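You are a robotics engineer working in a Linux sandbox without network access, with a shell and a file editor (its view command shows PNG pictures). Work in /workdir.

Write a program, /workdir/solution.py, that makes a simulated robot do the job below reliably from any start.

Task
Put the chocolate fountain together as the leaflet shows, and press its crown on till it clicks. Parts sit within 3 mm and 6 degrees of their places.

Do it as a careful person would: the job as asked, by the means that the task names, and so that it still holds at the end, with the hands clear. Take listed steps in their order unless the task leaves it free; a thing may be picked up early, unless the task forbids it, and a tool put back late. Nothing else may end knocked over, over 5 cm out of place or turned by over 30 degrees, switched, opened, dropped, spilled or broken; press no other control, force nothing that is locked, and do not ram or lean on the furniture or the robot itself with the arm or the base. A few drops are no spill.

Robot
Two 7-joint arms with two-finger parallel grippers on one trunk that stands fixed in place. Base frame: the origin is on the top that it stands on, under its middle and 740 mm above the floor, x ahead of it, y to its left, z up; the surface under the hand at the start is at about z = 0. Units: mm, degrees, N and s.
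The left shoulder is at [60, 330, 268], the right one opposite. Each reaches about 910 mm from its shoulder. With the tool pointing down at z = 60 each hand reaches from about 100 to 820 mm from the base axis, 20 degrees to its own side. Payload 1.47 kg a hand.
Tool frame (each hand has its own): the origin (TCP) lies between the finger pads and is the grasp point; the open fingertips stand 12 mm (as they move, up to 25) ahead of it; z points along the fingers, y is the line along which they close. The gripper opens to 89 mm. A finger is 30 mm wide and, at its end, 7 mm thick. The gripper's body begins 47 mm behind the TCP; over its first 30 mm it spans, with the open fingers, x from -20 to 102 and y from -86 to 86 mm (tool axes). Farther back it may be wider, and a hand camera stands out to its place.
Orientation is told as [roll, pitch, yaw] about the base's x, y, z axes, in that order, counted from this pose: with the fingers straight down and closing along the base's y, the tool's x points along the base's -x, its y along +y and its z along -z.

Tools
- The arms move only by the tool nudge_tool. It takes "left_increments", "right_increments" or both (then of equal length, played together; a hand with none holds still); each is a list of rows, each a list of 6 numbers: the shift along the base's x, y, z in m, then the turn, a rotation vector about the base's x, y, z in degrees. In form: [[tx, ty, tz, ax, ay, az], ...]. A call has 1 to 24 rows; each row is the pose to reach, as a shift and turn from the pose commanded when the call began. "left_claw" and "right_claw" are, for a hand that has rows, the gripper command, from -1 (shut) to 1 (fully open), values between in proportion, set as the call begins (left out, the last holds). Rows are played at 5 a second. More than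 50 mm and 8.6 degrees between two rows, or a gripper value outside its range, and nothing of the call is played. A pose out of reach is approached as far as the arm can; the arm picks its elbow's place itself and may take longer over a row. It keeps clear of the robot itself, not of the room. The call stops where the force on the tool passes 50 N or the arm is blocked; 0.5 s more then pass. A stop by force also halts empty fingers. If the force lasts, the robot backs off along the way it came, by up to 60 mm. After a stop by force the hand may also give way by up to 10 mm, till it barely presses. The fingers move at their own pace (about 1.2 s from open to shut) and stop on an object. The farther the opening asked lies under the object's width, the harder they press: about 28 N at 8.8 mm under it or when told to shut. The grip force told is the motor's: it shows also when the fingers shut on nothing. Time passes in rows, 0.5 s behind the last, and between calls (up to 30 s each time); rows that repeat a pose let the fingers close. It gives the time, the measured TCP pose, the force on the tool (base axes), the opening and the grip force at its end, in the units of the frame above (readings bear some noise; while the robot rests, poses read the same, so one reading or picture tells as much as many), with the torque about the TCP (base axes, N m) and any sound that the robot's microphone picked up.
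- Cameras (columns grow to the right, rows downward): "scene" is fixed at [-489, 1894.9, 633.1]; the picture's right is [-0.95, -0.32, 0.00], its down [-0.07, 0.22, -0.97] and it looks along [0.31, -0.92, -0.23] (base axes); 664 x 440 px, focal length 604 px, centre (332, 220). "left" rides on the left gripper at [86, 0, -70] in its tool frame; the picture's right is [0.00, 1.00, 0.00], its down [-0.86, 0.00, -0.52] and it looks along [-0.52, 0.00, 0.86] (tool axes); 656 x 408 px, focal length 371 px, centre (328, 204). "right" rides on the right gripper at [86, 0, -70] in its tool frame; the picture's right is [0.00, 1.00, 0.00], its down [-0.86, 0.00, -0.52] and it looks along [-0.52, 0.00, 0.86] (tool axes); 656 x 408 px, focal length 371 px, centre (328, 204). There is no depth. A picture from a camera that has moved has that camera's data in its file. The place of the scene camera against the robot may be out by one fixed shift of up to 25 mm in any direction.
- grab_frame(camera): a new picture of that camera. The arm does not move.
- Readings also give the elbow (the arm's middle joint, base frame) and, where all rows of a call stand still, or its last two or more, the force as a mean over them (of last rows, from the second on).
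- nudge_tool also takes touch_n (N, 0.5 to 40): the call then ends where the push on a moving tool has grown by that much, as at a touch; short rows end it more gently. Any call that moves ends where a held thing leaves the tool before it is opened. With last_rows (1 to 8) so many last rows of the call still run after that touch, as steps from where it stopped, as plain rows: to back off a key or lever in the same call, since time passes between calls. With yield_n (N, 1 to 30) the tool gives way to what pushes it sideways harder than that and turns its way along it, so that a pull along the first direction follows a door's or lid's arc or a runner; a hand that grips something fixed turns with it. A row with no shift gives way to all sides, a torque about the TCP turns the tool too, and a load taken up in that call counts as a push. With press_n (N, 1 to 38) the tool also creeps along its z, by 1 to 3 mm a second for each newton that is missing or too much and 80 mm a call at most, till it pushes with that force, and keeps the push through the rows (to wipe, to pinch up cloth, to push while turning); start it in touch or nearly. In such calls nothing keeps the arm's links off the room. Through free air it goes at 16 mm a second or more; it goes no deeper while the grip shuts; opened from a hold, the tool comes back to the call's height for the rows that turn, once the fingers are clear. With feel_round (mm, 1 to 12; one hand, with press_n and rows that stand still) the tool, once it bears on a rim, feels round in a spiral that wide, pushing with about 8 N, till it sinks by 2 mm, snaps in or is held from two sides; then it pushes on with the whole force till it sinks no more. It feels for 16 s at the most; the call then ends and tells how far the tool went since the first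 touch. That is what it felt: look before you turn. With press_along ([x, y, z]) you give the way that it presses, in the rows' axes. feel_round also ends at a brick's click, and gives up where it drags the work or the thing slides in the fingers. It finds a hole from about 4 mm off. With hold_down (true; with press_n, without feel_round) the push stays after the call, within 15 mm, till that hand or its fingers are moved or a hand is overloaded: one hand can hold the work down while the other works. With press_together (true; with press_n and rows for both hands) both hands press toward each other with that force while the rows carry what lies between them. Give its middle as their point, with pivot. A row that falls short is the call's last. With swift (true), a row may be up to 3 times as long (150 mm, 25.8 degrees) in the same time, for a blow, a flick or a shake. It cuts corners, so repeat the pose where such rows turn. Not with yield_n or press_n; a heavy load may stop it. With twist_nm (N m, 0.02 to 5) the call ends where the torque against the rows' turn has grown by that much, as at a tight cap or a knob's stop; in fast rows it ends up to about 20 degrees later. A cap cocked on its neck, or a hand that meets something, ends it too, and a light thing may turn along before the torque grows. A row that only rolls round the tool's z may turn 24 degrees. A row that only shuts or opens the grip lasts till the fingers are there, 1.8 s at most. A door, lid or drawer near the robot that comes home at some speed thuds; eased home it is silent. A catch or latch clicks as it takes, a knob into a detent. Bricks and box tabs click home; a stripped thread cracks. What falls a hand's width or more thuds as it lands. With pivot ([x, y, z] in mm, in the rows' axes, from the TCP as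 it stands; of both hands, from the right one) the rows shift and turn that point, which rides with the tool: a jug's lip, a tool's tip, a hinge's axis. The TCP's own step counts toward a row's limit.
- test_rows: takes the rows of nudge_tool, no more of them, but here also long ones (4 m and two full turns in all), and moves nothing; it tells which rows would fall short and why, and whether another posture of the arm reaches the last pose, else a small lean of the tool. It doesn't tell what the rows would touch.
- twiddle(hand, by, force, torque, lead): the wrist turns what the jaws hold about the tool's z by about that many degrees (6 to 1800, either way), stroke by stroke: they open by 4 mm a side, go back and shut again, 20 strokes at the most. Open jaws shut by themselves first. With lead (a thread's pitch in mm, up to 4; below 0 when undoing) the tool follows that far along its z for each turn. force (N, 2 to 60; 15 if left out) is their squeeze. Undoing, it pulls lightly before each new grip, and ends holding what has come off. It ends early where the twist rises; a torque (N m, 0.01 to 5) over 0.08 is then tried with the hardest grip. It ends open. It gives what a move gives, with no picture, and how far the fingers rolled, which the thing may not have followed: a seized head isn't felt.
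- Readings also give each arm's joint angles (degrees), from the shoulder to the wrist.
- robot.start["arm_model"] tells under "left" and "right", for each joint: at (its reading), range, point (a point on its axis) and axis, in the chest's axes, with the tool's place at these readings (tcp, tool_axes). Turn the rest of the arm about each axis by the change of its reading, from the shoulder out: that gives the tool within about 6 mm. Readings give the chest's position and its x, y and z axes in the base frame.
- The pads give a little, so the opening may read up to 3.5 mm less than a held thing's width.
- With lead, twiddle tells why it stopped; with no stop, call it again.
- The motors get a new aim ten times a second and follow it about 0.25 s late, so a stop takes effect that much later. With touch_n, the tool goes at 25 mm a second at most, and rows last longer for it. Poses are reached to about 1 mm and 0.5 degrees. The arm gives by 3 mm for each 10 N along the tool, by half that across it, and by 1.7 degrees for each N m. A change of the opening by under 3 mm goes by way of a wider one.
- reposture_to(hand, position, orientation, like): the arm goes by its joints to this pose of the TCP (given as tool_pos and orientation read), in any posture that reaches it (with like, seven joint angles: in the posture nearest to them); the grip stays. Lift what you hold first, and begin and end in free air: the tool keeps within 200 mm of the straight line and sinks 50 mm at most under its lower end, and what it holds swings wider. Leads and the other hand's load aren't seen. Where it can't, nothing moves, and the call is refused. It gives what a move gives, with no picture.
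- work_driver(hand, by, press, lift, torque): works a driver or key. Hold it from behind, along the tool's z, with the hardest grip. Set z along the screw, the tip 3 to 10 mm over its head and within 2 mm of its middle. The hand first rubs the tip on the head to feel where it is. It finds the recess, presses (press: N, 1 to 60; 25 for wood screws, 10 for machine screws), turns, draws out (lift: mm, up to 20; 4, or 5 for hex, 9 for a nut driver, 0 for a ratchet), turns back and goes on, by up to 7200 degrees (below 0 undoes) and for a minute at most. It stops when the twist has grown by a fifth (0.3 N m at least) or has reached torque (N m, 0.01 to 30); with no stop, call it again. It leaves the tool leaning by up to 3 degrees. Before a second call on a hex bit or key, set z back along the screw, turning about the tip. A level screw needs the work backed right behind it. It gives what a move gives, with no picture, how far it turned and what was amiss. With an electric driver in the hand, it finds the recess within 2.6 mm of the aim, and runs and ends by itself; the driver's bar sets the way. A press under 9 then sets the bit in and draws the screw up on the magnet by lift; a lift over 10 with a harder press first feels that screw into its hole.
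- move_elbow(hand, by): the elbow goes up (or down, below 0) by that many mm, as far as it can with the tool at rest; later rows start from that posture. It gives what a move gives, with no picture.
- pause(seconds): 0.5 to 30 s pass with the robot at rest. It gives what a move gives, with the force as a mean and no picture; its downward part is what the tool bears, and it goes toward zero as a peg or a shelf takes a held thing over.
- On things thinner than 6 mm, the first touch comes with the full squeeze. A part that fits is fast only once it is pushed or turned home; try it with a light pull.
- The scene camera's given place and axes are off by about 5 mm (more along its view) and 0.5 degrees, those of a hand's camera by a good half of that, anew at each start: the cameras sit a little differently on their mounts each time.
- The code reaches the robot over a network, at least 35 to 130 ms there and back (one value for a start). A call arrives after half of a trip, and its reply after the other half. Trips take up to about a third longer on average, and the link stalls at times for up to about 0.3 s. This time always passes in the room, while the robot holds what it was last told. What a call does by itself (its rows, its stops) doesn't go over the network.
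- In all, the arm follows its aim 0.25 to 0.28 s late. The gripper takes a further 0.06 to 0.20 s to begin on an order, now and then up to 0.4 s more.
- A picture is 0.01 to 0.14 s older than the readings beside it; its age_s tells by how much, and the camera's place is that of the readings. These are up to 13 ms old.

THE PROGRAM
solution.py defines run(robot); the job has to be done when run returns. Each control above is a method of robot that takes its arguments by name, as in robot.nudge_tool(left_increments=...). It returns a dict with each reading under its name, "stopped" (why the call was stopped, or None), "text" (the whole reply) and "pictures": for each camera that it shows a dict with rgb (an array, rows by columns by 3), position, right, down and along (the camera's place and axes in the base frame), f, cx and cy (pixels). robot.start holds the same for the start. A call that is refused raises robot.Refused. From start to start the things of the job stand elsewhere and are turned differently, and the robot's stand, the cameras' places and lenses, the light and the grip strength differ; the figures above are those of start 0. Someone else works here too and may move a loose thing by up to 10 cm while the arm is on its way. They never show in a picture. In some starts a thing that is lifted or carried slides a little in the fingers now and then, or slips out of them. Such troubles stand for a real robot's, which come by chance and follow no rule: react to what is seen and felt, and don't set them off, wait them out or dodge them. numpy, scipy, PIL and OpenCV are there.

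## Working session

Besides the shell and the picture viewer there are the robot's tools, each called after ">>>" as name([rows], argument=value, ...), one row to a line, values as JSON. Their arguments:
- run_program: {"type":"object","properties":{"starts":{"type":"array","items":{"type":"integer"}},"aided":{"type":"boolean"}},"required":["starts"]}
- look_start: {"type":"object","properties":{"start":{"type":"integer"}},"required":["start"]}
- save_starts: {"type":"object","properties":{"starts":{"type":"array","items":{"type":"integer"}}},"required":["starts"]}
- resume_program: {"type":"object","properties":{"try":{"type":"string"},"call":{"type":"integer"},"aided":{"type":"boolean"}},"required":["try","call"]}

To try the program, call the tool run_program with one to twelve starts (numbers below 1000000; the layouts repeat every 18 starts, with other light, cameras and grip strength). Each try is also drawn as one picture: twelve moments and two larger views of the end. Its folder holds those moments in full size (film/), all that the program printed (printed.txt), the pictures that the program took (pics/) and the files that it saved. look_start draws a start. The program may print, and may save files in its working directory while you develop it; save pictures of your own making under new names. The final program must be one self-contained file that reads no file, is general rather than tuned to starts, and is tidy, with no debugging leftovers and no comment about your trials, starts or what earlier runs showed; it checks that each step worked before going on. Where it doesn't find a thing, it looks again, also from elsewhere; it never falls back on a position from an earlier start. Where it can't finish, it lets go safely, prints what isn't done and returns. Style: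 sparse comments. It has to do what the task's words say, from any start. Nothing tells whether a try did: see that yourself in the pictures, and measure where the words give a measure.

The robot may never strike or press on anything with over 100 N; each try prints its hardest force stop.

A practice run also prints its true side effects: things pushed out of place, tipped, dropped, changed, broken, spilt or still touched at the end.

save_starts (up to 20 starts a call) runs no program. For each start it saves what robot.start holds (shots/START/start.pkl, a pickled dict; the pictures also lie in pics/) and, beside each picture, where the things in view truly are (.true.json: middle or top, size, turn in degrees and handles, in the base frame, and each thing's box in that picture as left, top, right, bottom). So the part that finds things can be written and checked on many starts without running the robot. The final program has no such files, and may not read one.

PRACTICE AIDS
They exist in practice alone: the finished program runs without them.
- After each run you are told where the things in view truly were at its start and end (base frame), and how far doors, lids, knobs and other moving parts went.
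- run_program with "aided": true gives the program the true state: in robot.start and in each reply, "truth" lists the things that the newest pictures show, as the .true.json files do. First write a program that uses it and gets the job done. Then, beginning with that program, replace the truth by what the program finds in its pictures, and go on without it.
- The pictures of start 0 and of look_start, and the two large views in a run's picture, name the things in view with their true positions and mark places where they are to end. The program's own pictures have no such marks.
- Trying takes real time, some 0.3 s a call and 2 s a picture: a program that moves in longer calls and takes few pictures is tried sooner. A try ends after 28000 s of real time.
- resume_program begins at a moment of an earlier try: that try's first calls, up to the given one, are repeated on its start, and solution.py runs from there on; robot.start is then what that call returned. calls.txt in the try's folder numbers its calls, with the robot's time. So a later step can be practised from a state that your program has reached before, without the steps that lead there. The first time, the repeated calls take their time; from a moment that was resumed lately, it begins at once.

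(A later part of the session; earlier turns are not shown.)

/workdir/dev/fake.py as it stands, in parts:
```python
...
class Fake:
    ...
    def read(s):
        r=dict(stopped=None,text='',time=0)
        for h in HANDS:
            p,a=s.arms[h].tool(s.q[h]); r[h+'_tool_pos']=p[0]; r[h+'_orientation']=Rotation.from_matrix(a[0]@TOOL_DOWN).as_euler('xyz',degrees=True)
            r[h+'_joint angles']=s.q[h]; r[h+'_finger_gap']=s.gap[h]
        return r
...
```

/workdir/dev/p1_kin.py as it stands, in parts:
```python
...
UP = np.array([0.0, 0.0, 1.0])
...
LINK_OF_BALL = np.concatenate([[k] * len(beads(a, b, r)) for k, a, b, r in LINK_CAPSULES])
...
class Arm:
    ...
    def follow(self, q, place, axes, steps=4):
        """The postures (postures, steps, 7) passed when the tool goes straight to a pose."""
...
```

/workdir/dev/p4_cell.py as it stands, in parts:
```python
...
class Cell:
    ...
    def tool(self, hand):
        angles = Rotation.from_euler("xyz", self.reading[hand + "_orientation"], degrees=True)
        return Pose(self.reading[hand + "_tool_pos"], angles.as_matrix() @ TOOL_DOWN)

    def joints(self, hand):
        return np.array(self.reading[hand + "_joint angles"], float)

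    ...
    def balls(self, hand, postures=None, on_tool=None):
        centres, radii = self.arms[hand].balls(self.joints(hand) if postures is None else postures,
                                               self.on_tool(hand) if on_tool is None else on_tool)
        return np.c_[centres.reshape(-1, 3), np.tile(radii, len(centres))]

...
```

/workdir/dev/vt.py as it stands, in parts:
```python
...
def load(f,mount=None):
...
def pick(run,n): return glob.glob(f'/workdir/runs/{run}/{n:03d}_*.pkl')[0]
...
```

View /workdir/pics/v.png

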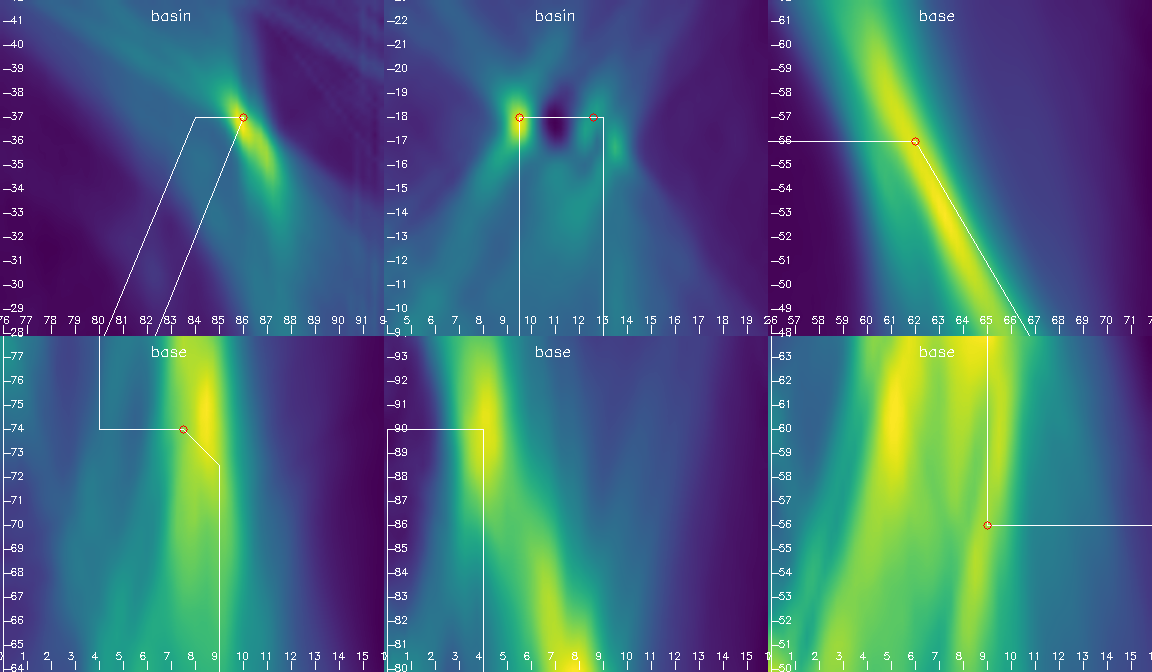

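```bash
cd /workdir; grep -n -A22 "add(column)" runs/012_start0/printed.txt | head -24 | cut -c1-170; cat > dev/t14.py <<'E'
exec(open('/workdir/dev/vt.py').read())
s=load(pick('012_start0',173)); c=s.cell
for dz in (0,-5,-20,-40,-80):
    q=c.arms['right'].follow(c.joints('right'),c.tool('right').place+UP*(dz-.01),c.tool('right').axes)[0,-1]
    A=c.balls('right',q); B=c.balls('left'); G=np.linalg.norm(A[:,None,:3]-B[None,:,:3],axis=2)-A[:,None,3]-B[None,:,3]
    i,j=np.unravel_index(G.argmin(),G.shape); lk=np.r_[LINK_OF_BALL,[7]*99]; print(dz,G.min(),lk[i],lk[j],A[i],B[j])
print(c.joints('left'),c.joints('right'))
E
python dev/t14.py; grep -n "fell\|short" runs/012_start0/calls.txt | head -3; tail -30 runs/012_start0/calls.txt | cut -c1-300 | head -12
```

```text
515:[628] add(column)
516-  [628] take(column)
517-    [628] reach_for(column)
518-      [628] park(left,.)
519-        rep l [360.0, 200.2, 420.0] [0.1, 15.3, 89.9] F [-0.5, 0.6, 0.7] gap 35.7 [15, -30, -2, 116, 14, 91, -76]    
520-      rep r [113.6, 195.9, 376.9] [-13.2, -25.4, 178.6] F [-0.1, -0.5, -0.9] gap 89.0 [59, 3, 14, 95, 28, 77, 72]    
521-      rep r [166.5, 301.6, 218.3] [0.2, -0.2, -164.9] F [0.8, 0.9, -0.6] gap 89.0 [76, 36, 7, 68, -4, 76, 68]    
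522-      nud r [166.3, 301.8, 218.8] [0.1, -0.1, -164.9] F [0.0, 0.6, -0.3] gap 60.1     
523-    [637] watch(right,column)
524-      ~spot #172 column[168.8, 301.4, -0.3]t0.4 share 0.69 n 318 err [ 0.3 -0.4 -0.3] tilt 0 yaw -125.0
525-      ~spot #173 column[169.0, 301.4, -0.4]t0.5 share 0.69 n 318 err [ 0.4 -0.4 -0.4] tilt 0 yaw -125.0
526-    nud r [166.7, 302.2, 213.8] [0.1, -0.1, -164.9] F [0.1, 1.2, 0.9] gap 60.1     
527-column: the right hand fell short
528-[640] back_off(left)
529-[640] back_off(right)
530:[640] add(column)
531-  [640] take(column)
532-    [640] reach_for(column)
533-      [640] park(left,.)
534-REFUSED it found no way there; nothing moved
535-REFUSED it found no way there; nothing moved
536-REFUSED it found no way there; nothing moved
537-REFUSED it found no way there; nothing moved
538-REFUSED it found no way there; nothing moved
0 18.576738521125066 7 1 [125.86 291.05 308.86  17.  ] [ 50.91 296.26 267.9   50.  ]
-5 16.299146931398894 7 1 [125.86 291.05 303.86  17.  ] [ 50.91 296.26 267.9   50.  ]
-20 11.00549332856039 7 1 [125.86 291.05 288.86  17.  ] [ 50.91 296.26 267.9   50.  ]
-40 8.142104060755244 7 1 [125.86 291.05 268.86  17.  ] [ 50.91 296.26 267.9   50.  ]
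-80 10.450312922664182 7 1 [125.86 291.05 228.86  17.  ] [ 60.2 330.  232.9  49. ]
[ 15.4 -30.4  -2.1 115.6  13.8  91.3 -75.9] [75.6 36.   7.4 68.4 -4.4 75.9 67.7]
373 594.6 s grab_frame
374 596.4 s pause
375 596.5 s grab_frame
376 600.1 s nudge_tool
377 600.2 s grab_frame
378 603.1 s nudge_tool
379 603.2 s grab_frame
380 605.7 s nudge_tool
381 607.1 s reposture_to
382 608.6 s reposture_to
383 608.7 s grab_frame
384 610.3 s nudge_tool
```

```bash
cd /workdir && ls && wc -l dev/*.py && cat build.sh && cat dev/p1_kin.py dev/p2_plan.py
```

```text
build.sh
dev
pics
runs
shots
solution.py
start0
tab.py
    12 dev/crop.py
    21 dev/d1.py
    13 dev/d2.py
     9 dev/d3.py
    46 dev/e1.py
    34 dev/e2.py
    45 dev/e3.py
    22 dev/e4.py
    69 dev/fake.py
    26 dev/g1.py
    23 dev/k1.py
    39 dev/k2.py
    30 dev/k3.py
    48 dev/lib0.py
    15 dev/mont.py
   231 dev/p1_kin.py
   120 dev/p2_plan.py
   333 dev/p3_vis.py
   222 dev/p4_cell.py
   339 dev/p5_job.py
    14 dev/sum.py
    15 dev/t1.py
    25 dev/t10.py
    20 dev/t11.py
    11 dev/t12.py
    38 dev/t13.py
     7 dev/t14.py
    13 dev/t2.py
    46 dev/t3.py
    27 dev/t4.py
    21 dev/t5.py
     6 dev/t6.py
     7 dev/t7.py
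    28 dev/t8.py
     7 dev/t9.py
    27 dev/vt.py
    15 dev/x_aid.py
    64 dev/x_bot.py
    66 dev/x_log.py
  2154 total
#!/bin/bash
# build.sh [extra dev modules]
cd /workdir; cat dev/p[0-9]*.py $(for m in "$@"; do echo dev/x_$m.py; done) > solution.py; python -c "import ast;ast.parse(open('solution.py').read())"
"""Assembles the chocolate fountain: basin, auger, column, three tiers, crown."""
import itertools
import re

import cv2
import numpy as np
from scipy.spatial.transform import Rotation

HANDS = ("left", "right")
UP = np.array([0.0, 0.0, 1.0])
TOOL_DOWN = np.diag([-1.0, 1.0, -1.0])


class Trouble(Exception):
    """A step could not be done."""


# ---------------------------------------------------------------- geometry

def turn(axis, angle):
    """Rotation matrices about the x, y or z axis (0, 1, 2); the angle is in degrees."""
    a = np.radians(np.asarray(angle, float))
    i, j = (axis + 1) % 3, (axis + 2) % 3
    m = np.zeros(a.shape + (3, 3))
    m[..., axis, axis] = 1
    m[..., i, i] = m[..., j, j] = np.cos(a)
    m[..., j, i] = np.sin(a)
    m[..., i, j] = -np.sin(a)
    return m


def from_vector(degrees):
    return Rotation.from_rotvec(degrees, degrees=True).as_matrix()


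def to_vector(matrix):
    return Rotation.from_matrix(matrix).as_rotvec(degrees=True)


def attitude(yaw, lean=0.0):
    """Tool axes; a positive lean tips the hand toward its camera's side."""
    return turn(2, yaw) @ TOOL_DOWN @ turn(1, -lean)


def unit(v):
    return v / np.maximum(np.linalg.norm(v, axis=-1, keepdims=True), 1e-9)


def wrap(angle, period=360.0):
    return (angle + period / 2) % period - period / 2


def beads(a, b, radius, spacing=0.9):
    """Spheres (x, y, z, r) that fill the capsule from a to b."""
    n = int(np.ceil(np.linalg.norm(np.subtract(a, b)) / (spacing * radius))) + 1
    return np.c_[np.linspace(a, b, n), np.full(n, radius)]


class Pose:
    """A place and axes. A part's pose bears its name; its place is the middle of its foot."""

    def __init__(self, place, axes=None, name=None):
        self.place = np.array(place, float)
        self.axes = np.eye(3) if axes is None else axes
        self.name = name

    def __matmul__(self, other):
        return Pose(self.point(other.place), self.axes @ other.axes, other.name)

    def inverse(self):
        return Pose(-self.place @ self.axes, self.axes.T)

    def point(self, local):
        return self.place + local @ self.axes.T

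    def local(self, points):
        return (points - self.place) @ self.axes

    def moved(self, shift=0.0, spin=(0, 0, 0), pivot=0.0):
        """Shifted, and turned about the point that lies pivot mm up its axis."""
        rotation, lever = from_vector(spin), self.axes[:, 2] * pivot
        return Pose(self.place + shift + lever - rotation @ lever, rotation @ self.axes, self.name)

    def at(self, height):
        return self.place + self.axes[:, 2] * height

    @property
    def shape(self):
        return SHAPES[self.name]

    @property
    def middle(self):
        return self.at(self.shape.height / 2)

    @property
    def tilt(self):
        return np.degrees(np.arccos(np.clip(self.axes[2, 2], -1, 1)))


# -------------------------------------------------------------- kinematics

# The right arm with all joints at zero, from its shoulder; the left arm is its mirror image.
JOINT_POINTS = np.array([[0, 0, 0], [0, 0, 0], [0, 0, 293], [52.5, 0, 293],
                         [-25, 0, 635.5], [-25, 0, 635.5], [-101, 0, 732.5]])
JOINT_AXES = (2, 1, 2, 1, 2, 1, 2)
TCP_POINT = np.array([-101, 0, 882.4])
TCP_AXES = np.diag([-1.0, -1.0, 1.0])
LINK_CAPSULES = [
    (0, (0, 0, -250), (0, 0, -110), 50), (1, (0, 0, -70), (0, 0, 0), 49),
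    (1, (0, 35, 0), (0, 75, 0), 50), (2, (0, 80, 40), (0, 80, 120), 46),
    (2, (0, 40, 120), (0, 0, 120), 49), (2, (0, 0, 160), (0, 0, 200), 49),
    (3, (10, 0, 240), (45, 15, 293), 52), (3, (52, -30, 293), (52, -70, 293), 49),
    (4, (30, -75, 325), (-25, -75, 390), 44), (4, (-25, -35, 390), (-25, 0, 390), 47),
    (4, (-25, 0, 435), (-25, 0, 480), 47), (5, (-25, -25, 520), (-25, -55, 560), 38),
    (5, (-25, -58, 598), (-25, -58, 635), 40), (5, (-25, -15, 635), (-25, 35, 635), 44),
    (6, (-63, 20, 635), (-101, 0, 635), 44), (6, (-101, 0, 675), (-101, 0, 730), 42)]
LINK_BALLS = np.vstack([beads(a, b, r) for _, a, b, r in LINK_CAPSULES])
LINK_OF_BALL = np.concatenate([[k] * len(beads(a, b, r)) for k, a, b, r in LINK_CAPSULES])
MAST = np.vstack([beads((0, 0, 20), (0, 0, 80), 54), beads((-70, 0, 115), (50, 0, 115), 33),
                  beads((0, 0, 135), (-138, 0, 735), 28, 1.2), [[-100, 0, 850, 110]]])


def tip_reach(gap):
    """How far the fingertips stand ahead of the TCP at this opening."""
    return 25.0 - 13.0 * (gap / 89.0) ** 2.5


def hand_balls(gap):
    """Spheres round the gripper and its camera, in the tool frame."""
    tip = tip_reach(gap)
    balls = [beads((0, 0, -120), (0, 0, -112), 42), beads((0, -28, -92), (0, 28, -92), 30),
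             beads((0, -30, -68), (0, 30, -68), 21), beads((88, 0, -84), (98, 0, -84), 23),
             beads((65, 0, -100), (45, 0, -108), 12, 2), beads((-42, 0, -90), (-42, 0, -108), 17, 2)]
    for s in (-1, 1):
        y = s * (gap / 2 + 7)
        balls += [beads((x, y, tip - 8), (x, y + 3 * s, tip - 44), 8, 1.5) for x in (-8, 8)]
        balls.append(beads((0, y + 12 * s, tip - 62), (0, s * (gap / 4 + 42), -72), 20))
    return np.vstack(balls)


class Arm:
    def __init__(self, side, start):
        model = start["arm_model"][side]
        self.mirror = np.array([1.0, -1.0 if side == "left" else 1.0, 1.0])
        self.flip = np.outer(self.mirror, self.mirror)
        self.shoulder = np.add(model["point"][0], start["chest position"])
        self.low, self.high = np.array(model["range"]).T

    def frames(self, q):
        q = np.atleast_2d(q)
        rot, shift = [np.tile(np.eye(3), (len(q), 1, 1))], [np.zeros((len(q), 3))]
        for point, axis, angle in zip(JOINT_POINTS, JOINT_AXES, q.T):
            rot.append(rot[-1] @ turn(axis, angle))
            shift.append(shift[-1] + (rot[-2] - rot[-1]) @ point)
        return np.stack(rot, 1), np.stack(shift, 1)

    def tool(self, q, frames=None):
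        rot, shift = frames or self.frames(q)
        place = (rot[:, 7] @ TCP_POINT + shift[:, 7]) * self.mirror + self.shoulder
        return place, rot[:, 7] @ TCP_AXES * self.flip

    def balls(self, q, on_tool):
        """Centres (postures, balls, 3) and radii of the links' spheres, then the tool's."""
        rot, shift = frames = self.frames(q)
        links = np.einsum("nbij,bj->nbi", rot[:, LINK_OF_BALL], LINK_BALLS[:, :3])
        links = (links + shift[:, LINK_OF_BALL]) * self.mirror + self.shoulder
        place, axes = self.tool(q, frames)
        hand = place[:, None] + on_tool[:, :3] @ axes.transpose(0, 2, 1)
        return np.concatenate([links, hand], 1), np.r_[LINK_BALLS[:, 3], on_tool[:, 3]]

    def postures(self, place, axes, step=8.0):
        """All postures for a tool pose, with the last joint in steps."""
        q7 = np.arange(self.low[6] + 15, self.high[6] - 14, step)
        r6 = (axes * self.flip) @ TCP_AXES @ turn(2, -q7)
        wrist = (place - self.shoulder) * self.mirror - r6 @ (TCP_POINT - JOINT_POINTS[5])
        upper, fore = JOINT_POINTS[3], JOINT_POINTS[5] - JOINT_POINTS[3]
        bend = ((wrist ** 2).sum(1) - upper @ upper - fore @ fore) / (
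            2 * np.linalg.norm(upper) * np.linalg.norm(fore))
        q4 = np.degrees(np.arctan2(upper[0], upper[2]) - np.arctan2(fore[0], fore[2])
                        + np.arccos(np.clip(bend, -1, 1)))
        r34 = turn(1, q4)
        w3, w = unit(upper + r34 @ fore), unit(wrist)
        n3 = np.cross([0, 1, 0], w3)
        lean = (w * r6[:, :, 1]).sum(1)
        across = r6[:, :, 1] - lean[:, None] * w
        swing = -(r34[:, :, 2] * w3).sum(1) * lean / (
            (r34[:, :, 2] * n3).sum(1) * np.linalg.norm(across, axis=1) + 1e-9)
        valid = (np.abs(bend) < 0.97) & (np.abs(swing) < 1)
        swing = np.clip(swing, -1, 1)[:, None]
        found = []
        for side in (1, -1):
            n = swing * unit(across) + side * np.sqrt(1 - swing ** 2) * np.cross(w, unit(across))
            r3 = np.stack([n, np.cross(w, n), w], 2) @ np.stack([n3, np.cross(w3, n3), w3], 1)
            r56 = (r3 @ r34).transpose(0, 2, 1) @ r6
            q5 = np.arctan2(-r56[:, 0, 1], r56[:, 1, 1])
            q6 = np.arctan2(-r56[:, 2, 0], r56[:, 2, 2])
            for s in (1, -1):
                q123 = [np.arctan2(s * r3[:, 1, 2], s * r3[:, 0, 2]),
                        s * np.arccos(np.clip(r3[:, 2, 2], -1, 1)),
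                        np.arctan2(s * r3[:, 2, 1], -s * r3[:, 2, 0])]
                found.append(np.c_[np.degrees(q123).T, q4, np.degrees([q5, q6]).T, q7][valid])
        found = np.vstack(found)
        return found[self.slack(found) > 8]

    def slack(self, q):
        return np.minimum(q - self.low, self.high - q).min(-1)

    def follow(self, q, place, axes, steps=4):
        """The postures (postures, steps, 7) passed when the tool goes straight to a pose."""
        q = np.array(np.atleast_2d(q), float)
        here, facing = self.tool(q)
        spin = to_vector(axes @ facing.transpose(0, 2, 1))
        passed = []
        for k in range(1, steps + 1):
            aim = here + (place - here) * k / steps
            aim_axes = from_vector(spin * k / steps) @ facing
            for _ in range(3):
                rot, shift = frames = self.frames(q)
                p, r = self.tool(q, frames)
                error = np.c_[(aim - p) * self.mirror / 300, self.mirror * self.mirror[1]
                              * np.radians(to_vector(aim_axes @ r.transpose(0, 2, 1)))]
                hinge = np.stack([rot[:, i, :, a] for i, a in enumerate(JOINT_AXES)], 1)
                pivot = np.einsum("nbij,bj->nbi", rot[:, :7], JOINT_POINTS) + shift[:, :7]
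                lever = ((p - self.shoulder) * self.mirror)[:, None] - pivot
                jac = np.concatenate([np.cross(hinge, lever) / 300, hinge], 2)
                gram = jac.transpose(0, 2, 1) @ jac + 1e-4 * np.eye(6)
                q += np.degrees(jac @ np.linalg.solve(gram, error[..., None]))[..., 0]
            passed.append(q.copy())
        passed = np.stack(passed, 1)
        passed[np.linalg.norm(self.tool(q)[0] - place, axis=1) > 2] = 999
        return passed


# ---------------------------------------------------------------- planning

# Room to keep from: the bench, the side wall, the back of the bench, the parts, the rest of
# the robot, and the arm itself.
MARGINS = np.array([4.0, 10.0, 4.0, 8.0, 16.0, 14.0])
COMFORT = np.array([15.0, 40.0, 45.0, 30.0, 50.0, 45.0])
# The side wall and the leaflet's foot are taken to be this near, unless parts stand beyond.
NEAREST_WALL, NEAREST_BACK = -490.0, 460.0


def apart(a, ra, b, rb):
    """Smallest gap between the spheres a (postures, balls, 3) and b (..., balls, 3)."""
    square = ((a ** 2).sum(-1)[..., None] + (b ** 2).sum(-1)[..., None, :]
              - 2 * a @ np.swapaxes(b, -1, -2))
    return (np.sqrt(np.maximum(square, 0)) - ra[:, None] - rb).min((1, 2))


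class Space:
    """What one arm has to keep clear of. Drums are upright cylinders: x, y, r, top, and 1 for
    those that the hand itself may come close to. Spots are places where parts have stood."""

    def __init__(self, arm, on_tool, drums, others, spots):
        self.arm, self.on_tool = arm, on_tool
        self.drums = np.array(list(drums) + [[0, 0, 0, -999, 0]], float)
        self.others = np.vstack([others, MAST])
        self.wall = min([NEAREST_WALL] + [y - 75 for _, y in spots])
        self.bays = [(x + 45, y) for x, y in spots if x + 45 > NEAREST_BACK]

    def gaps(self, q):
        q = np.atleast_2d(q)
        if len(q) > 400:
            return np.vstack([self.gaps(q[i:i + 400]) for i in range(0, len(q), 400)])
        every, radii = self.arm.balls(q, self.on_tool)
        link = np.r_[LINK_OF_BALL, np.full(len(self.on_tool), 7)]
        c, r = every[:, link > 0], radii[link > 0]
        x, y, z = np.moveaxis(c, -1, 0)
        back = NEAREST_BACK
        for bay_x, bay_y in self.bays:
            back = np.maximum(back, bay_x - np.maximum(np.abs(y - bay_y) - 110, 0))
        # The leaflet leans back from the line x = back; the window is behind it.
        slope = ((back + 0.45 * z - x) * 0.91, back + 170 - x)
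        side = np.hypot(x[..., None] - self.drums[:, 0], y[..., None] - self.drums[:, 1])
        side, above = side - self.drums[:, 2], z[..., None] - self.drums[:, 3]
        drums = np.where((side > 0) & (above > 0), np.hypot(side, above), np.maximum(side, above))
        drums += 999 * np.outer(link[link > 0] == 7, self.drums[:, 4])

        def own(far, near):
            return apart(every[:, far], radii[far], every[:, near], radii[near])

        itself = np.minimum.reduce([own(link >= 6, link <= 3), own(link >= 4, link <= 1),
                                    own(link == 7, link == 4)])
        return np.c_[(z - r).min(1), (y - r).min(1) - self.wall, (np.minimum(*slope) - r).min(1),
                     (drums.min(2) - r).min(1),
                     apart(c, r, self.others[:, :3], self.others[:, 3]), itself]

    def cost(self, q):
        """How awkward postures are; infinite where they are not clear."""
        q = np.atleast_2d(q)
        gaps, slack = self.gaps(q), self.arm.slack(q)
        tight = np.maximum(COMFORT - gaps, 0) / (COMFORT - MARGINS)
        elbow = self.arm.balls(q, self.on_tool[:0])[0][:, LINK_OF_BALL == 3, 2].mean(1)
        cost = (tight ** 2).sum(1) * 3 + (np.maximum(35 - slack, 0) / 20) ** 2
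        cost += (np.maximum(520 - elbow, 0) / 220) ** 2 + (q[:, 4] / 140) ** 2
        return np.where((gaps >= MARGINS).all(1) & (slack > 8), cost, np.inf)

    def route(self, a, b, rng, most_tilt=180.0):
        """Postures that lead from a to b in clear straight joint moves, or None."""
        ends = self.gaps([a, b])
        axes = self.arm.tool([a, b])[1]
        upright = axes[0].T @ UP

        def clear(p, q):
            n = int(np.abs(q - p).max() / 2.5) + 2
            way = np.linspace(p, q, n)
            place, facing = self.arm.tool(way)
            chord = np.linspace(place[0], place[-1], n)
            if (np.linalg.norm(place - chord, axis=1).max() > 160
                    or place[:, 2].min() < min(place[0, 2], place[-1, 2]) - 35
                    or (facing @ upright)[:, 2].min() < np.cos(np.radians(most_tilt)) - 1e-9):
                return False
            # Close to an end, no more room is asked for than there is at that end.
            need = np.minimum.reduce([
                np.tile(MARGINS + 8, (n, 1)),
                ends[0] - 2 + 0.25 * np.maximum(np.abs(way - a).max(1, keepdims=True) - 15, 0),
                ends[1] - 2 + 0.25 * np.maximum(np.abs(way - b).max(1, keepdims=True) - 15, 0)])
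            return all((self.gaps(way[s]) >= need[s]).all() for s in (np.s_[2::5], np.s_[:]))

        if clear(a, b):
            return [b]
        vias = []
        for q in (a, b):
            place, facing = self.arm.tool(q)
            for shift in itertools.product((0, -70), (0, -70, 70), (60, 140)):
                vias.append(self.arm.follow(q, place[0] + shift, facing[0], 2)[0, -1])
        vias = np.array(vias)
        for spread, count in ((12, 120), (25, 200), (45, 400)):
            ends_of = np.vstack([a, vias[:12]]), np.vstack([b, vias[12:]])
            share = rng.random((count, 1))
            more = (ends_of[0][rng.integers(0, 13, count)] * share
                    + ends_of[1][rng.integers(0, 13, count)] * (1 - share))
            vias = np.vstack([vias, more + rng.normal(0, spread, more.shape)])
            good = vias[self.arm.slack(vias) > 6]
            good = good[(self.gaps(good) > MARGINS + 10).all(1)]
            good = good[(self.arm.tool(good)[1] @ upright)[:, 2] >= np.cos(np.radians(most_tilt))]
            good = good[np.argsort(np.linalg.norm(good - a, axis=1)
                                   + np.linalg.norm(good - b, axis=1))][:spread * 3]
            from_a, to_b = [], []
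            for via in good:
                first, second = clear(a, via), clear(via, b)
                if first and second:
                    return [via, b]
                from_a += [via] * first
                to_b += [via] * second
            pairs = sorted(itertools.product(from_a, to_b), key=lambda p: np.abs(p[0] - p[1]).max())
            for p, q in pairs[:spread * 2]:
                if clear(p, q):
                    return [p, q, b]
        return None
```

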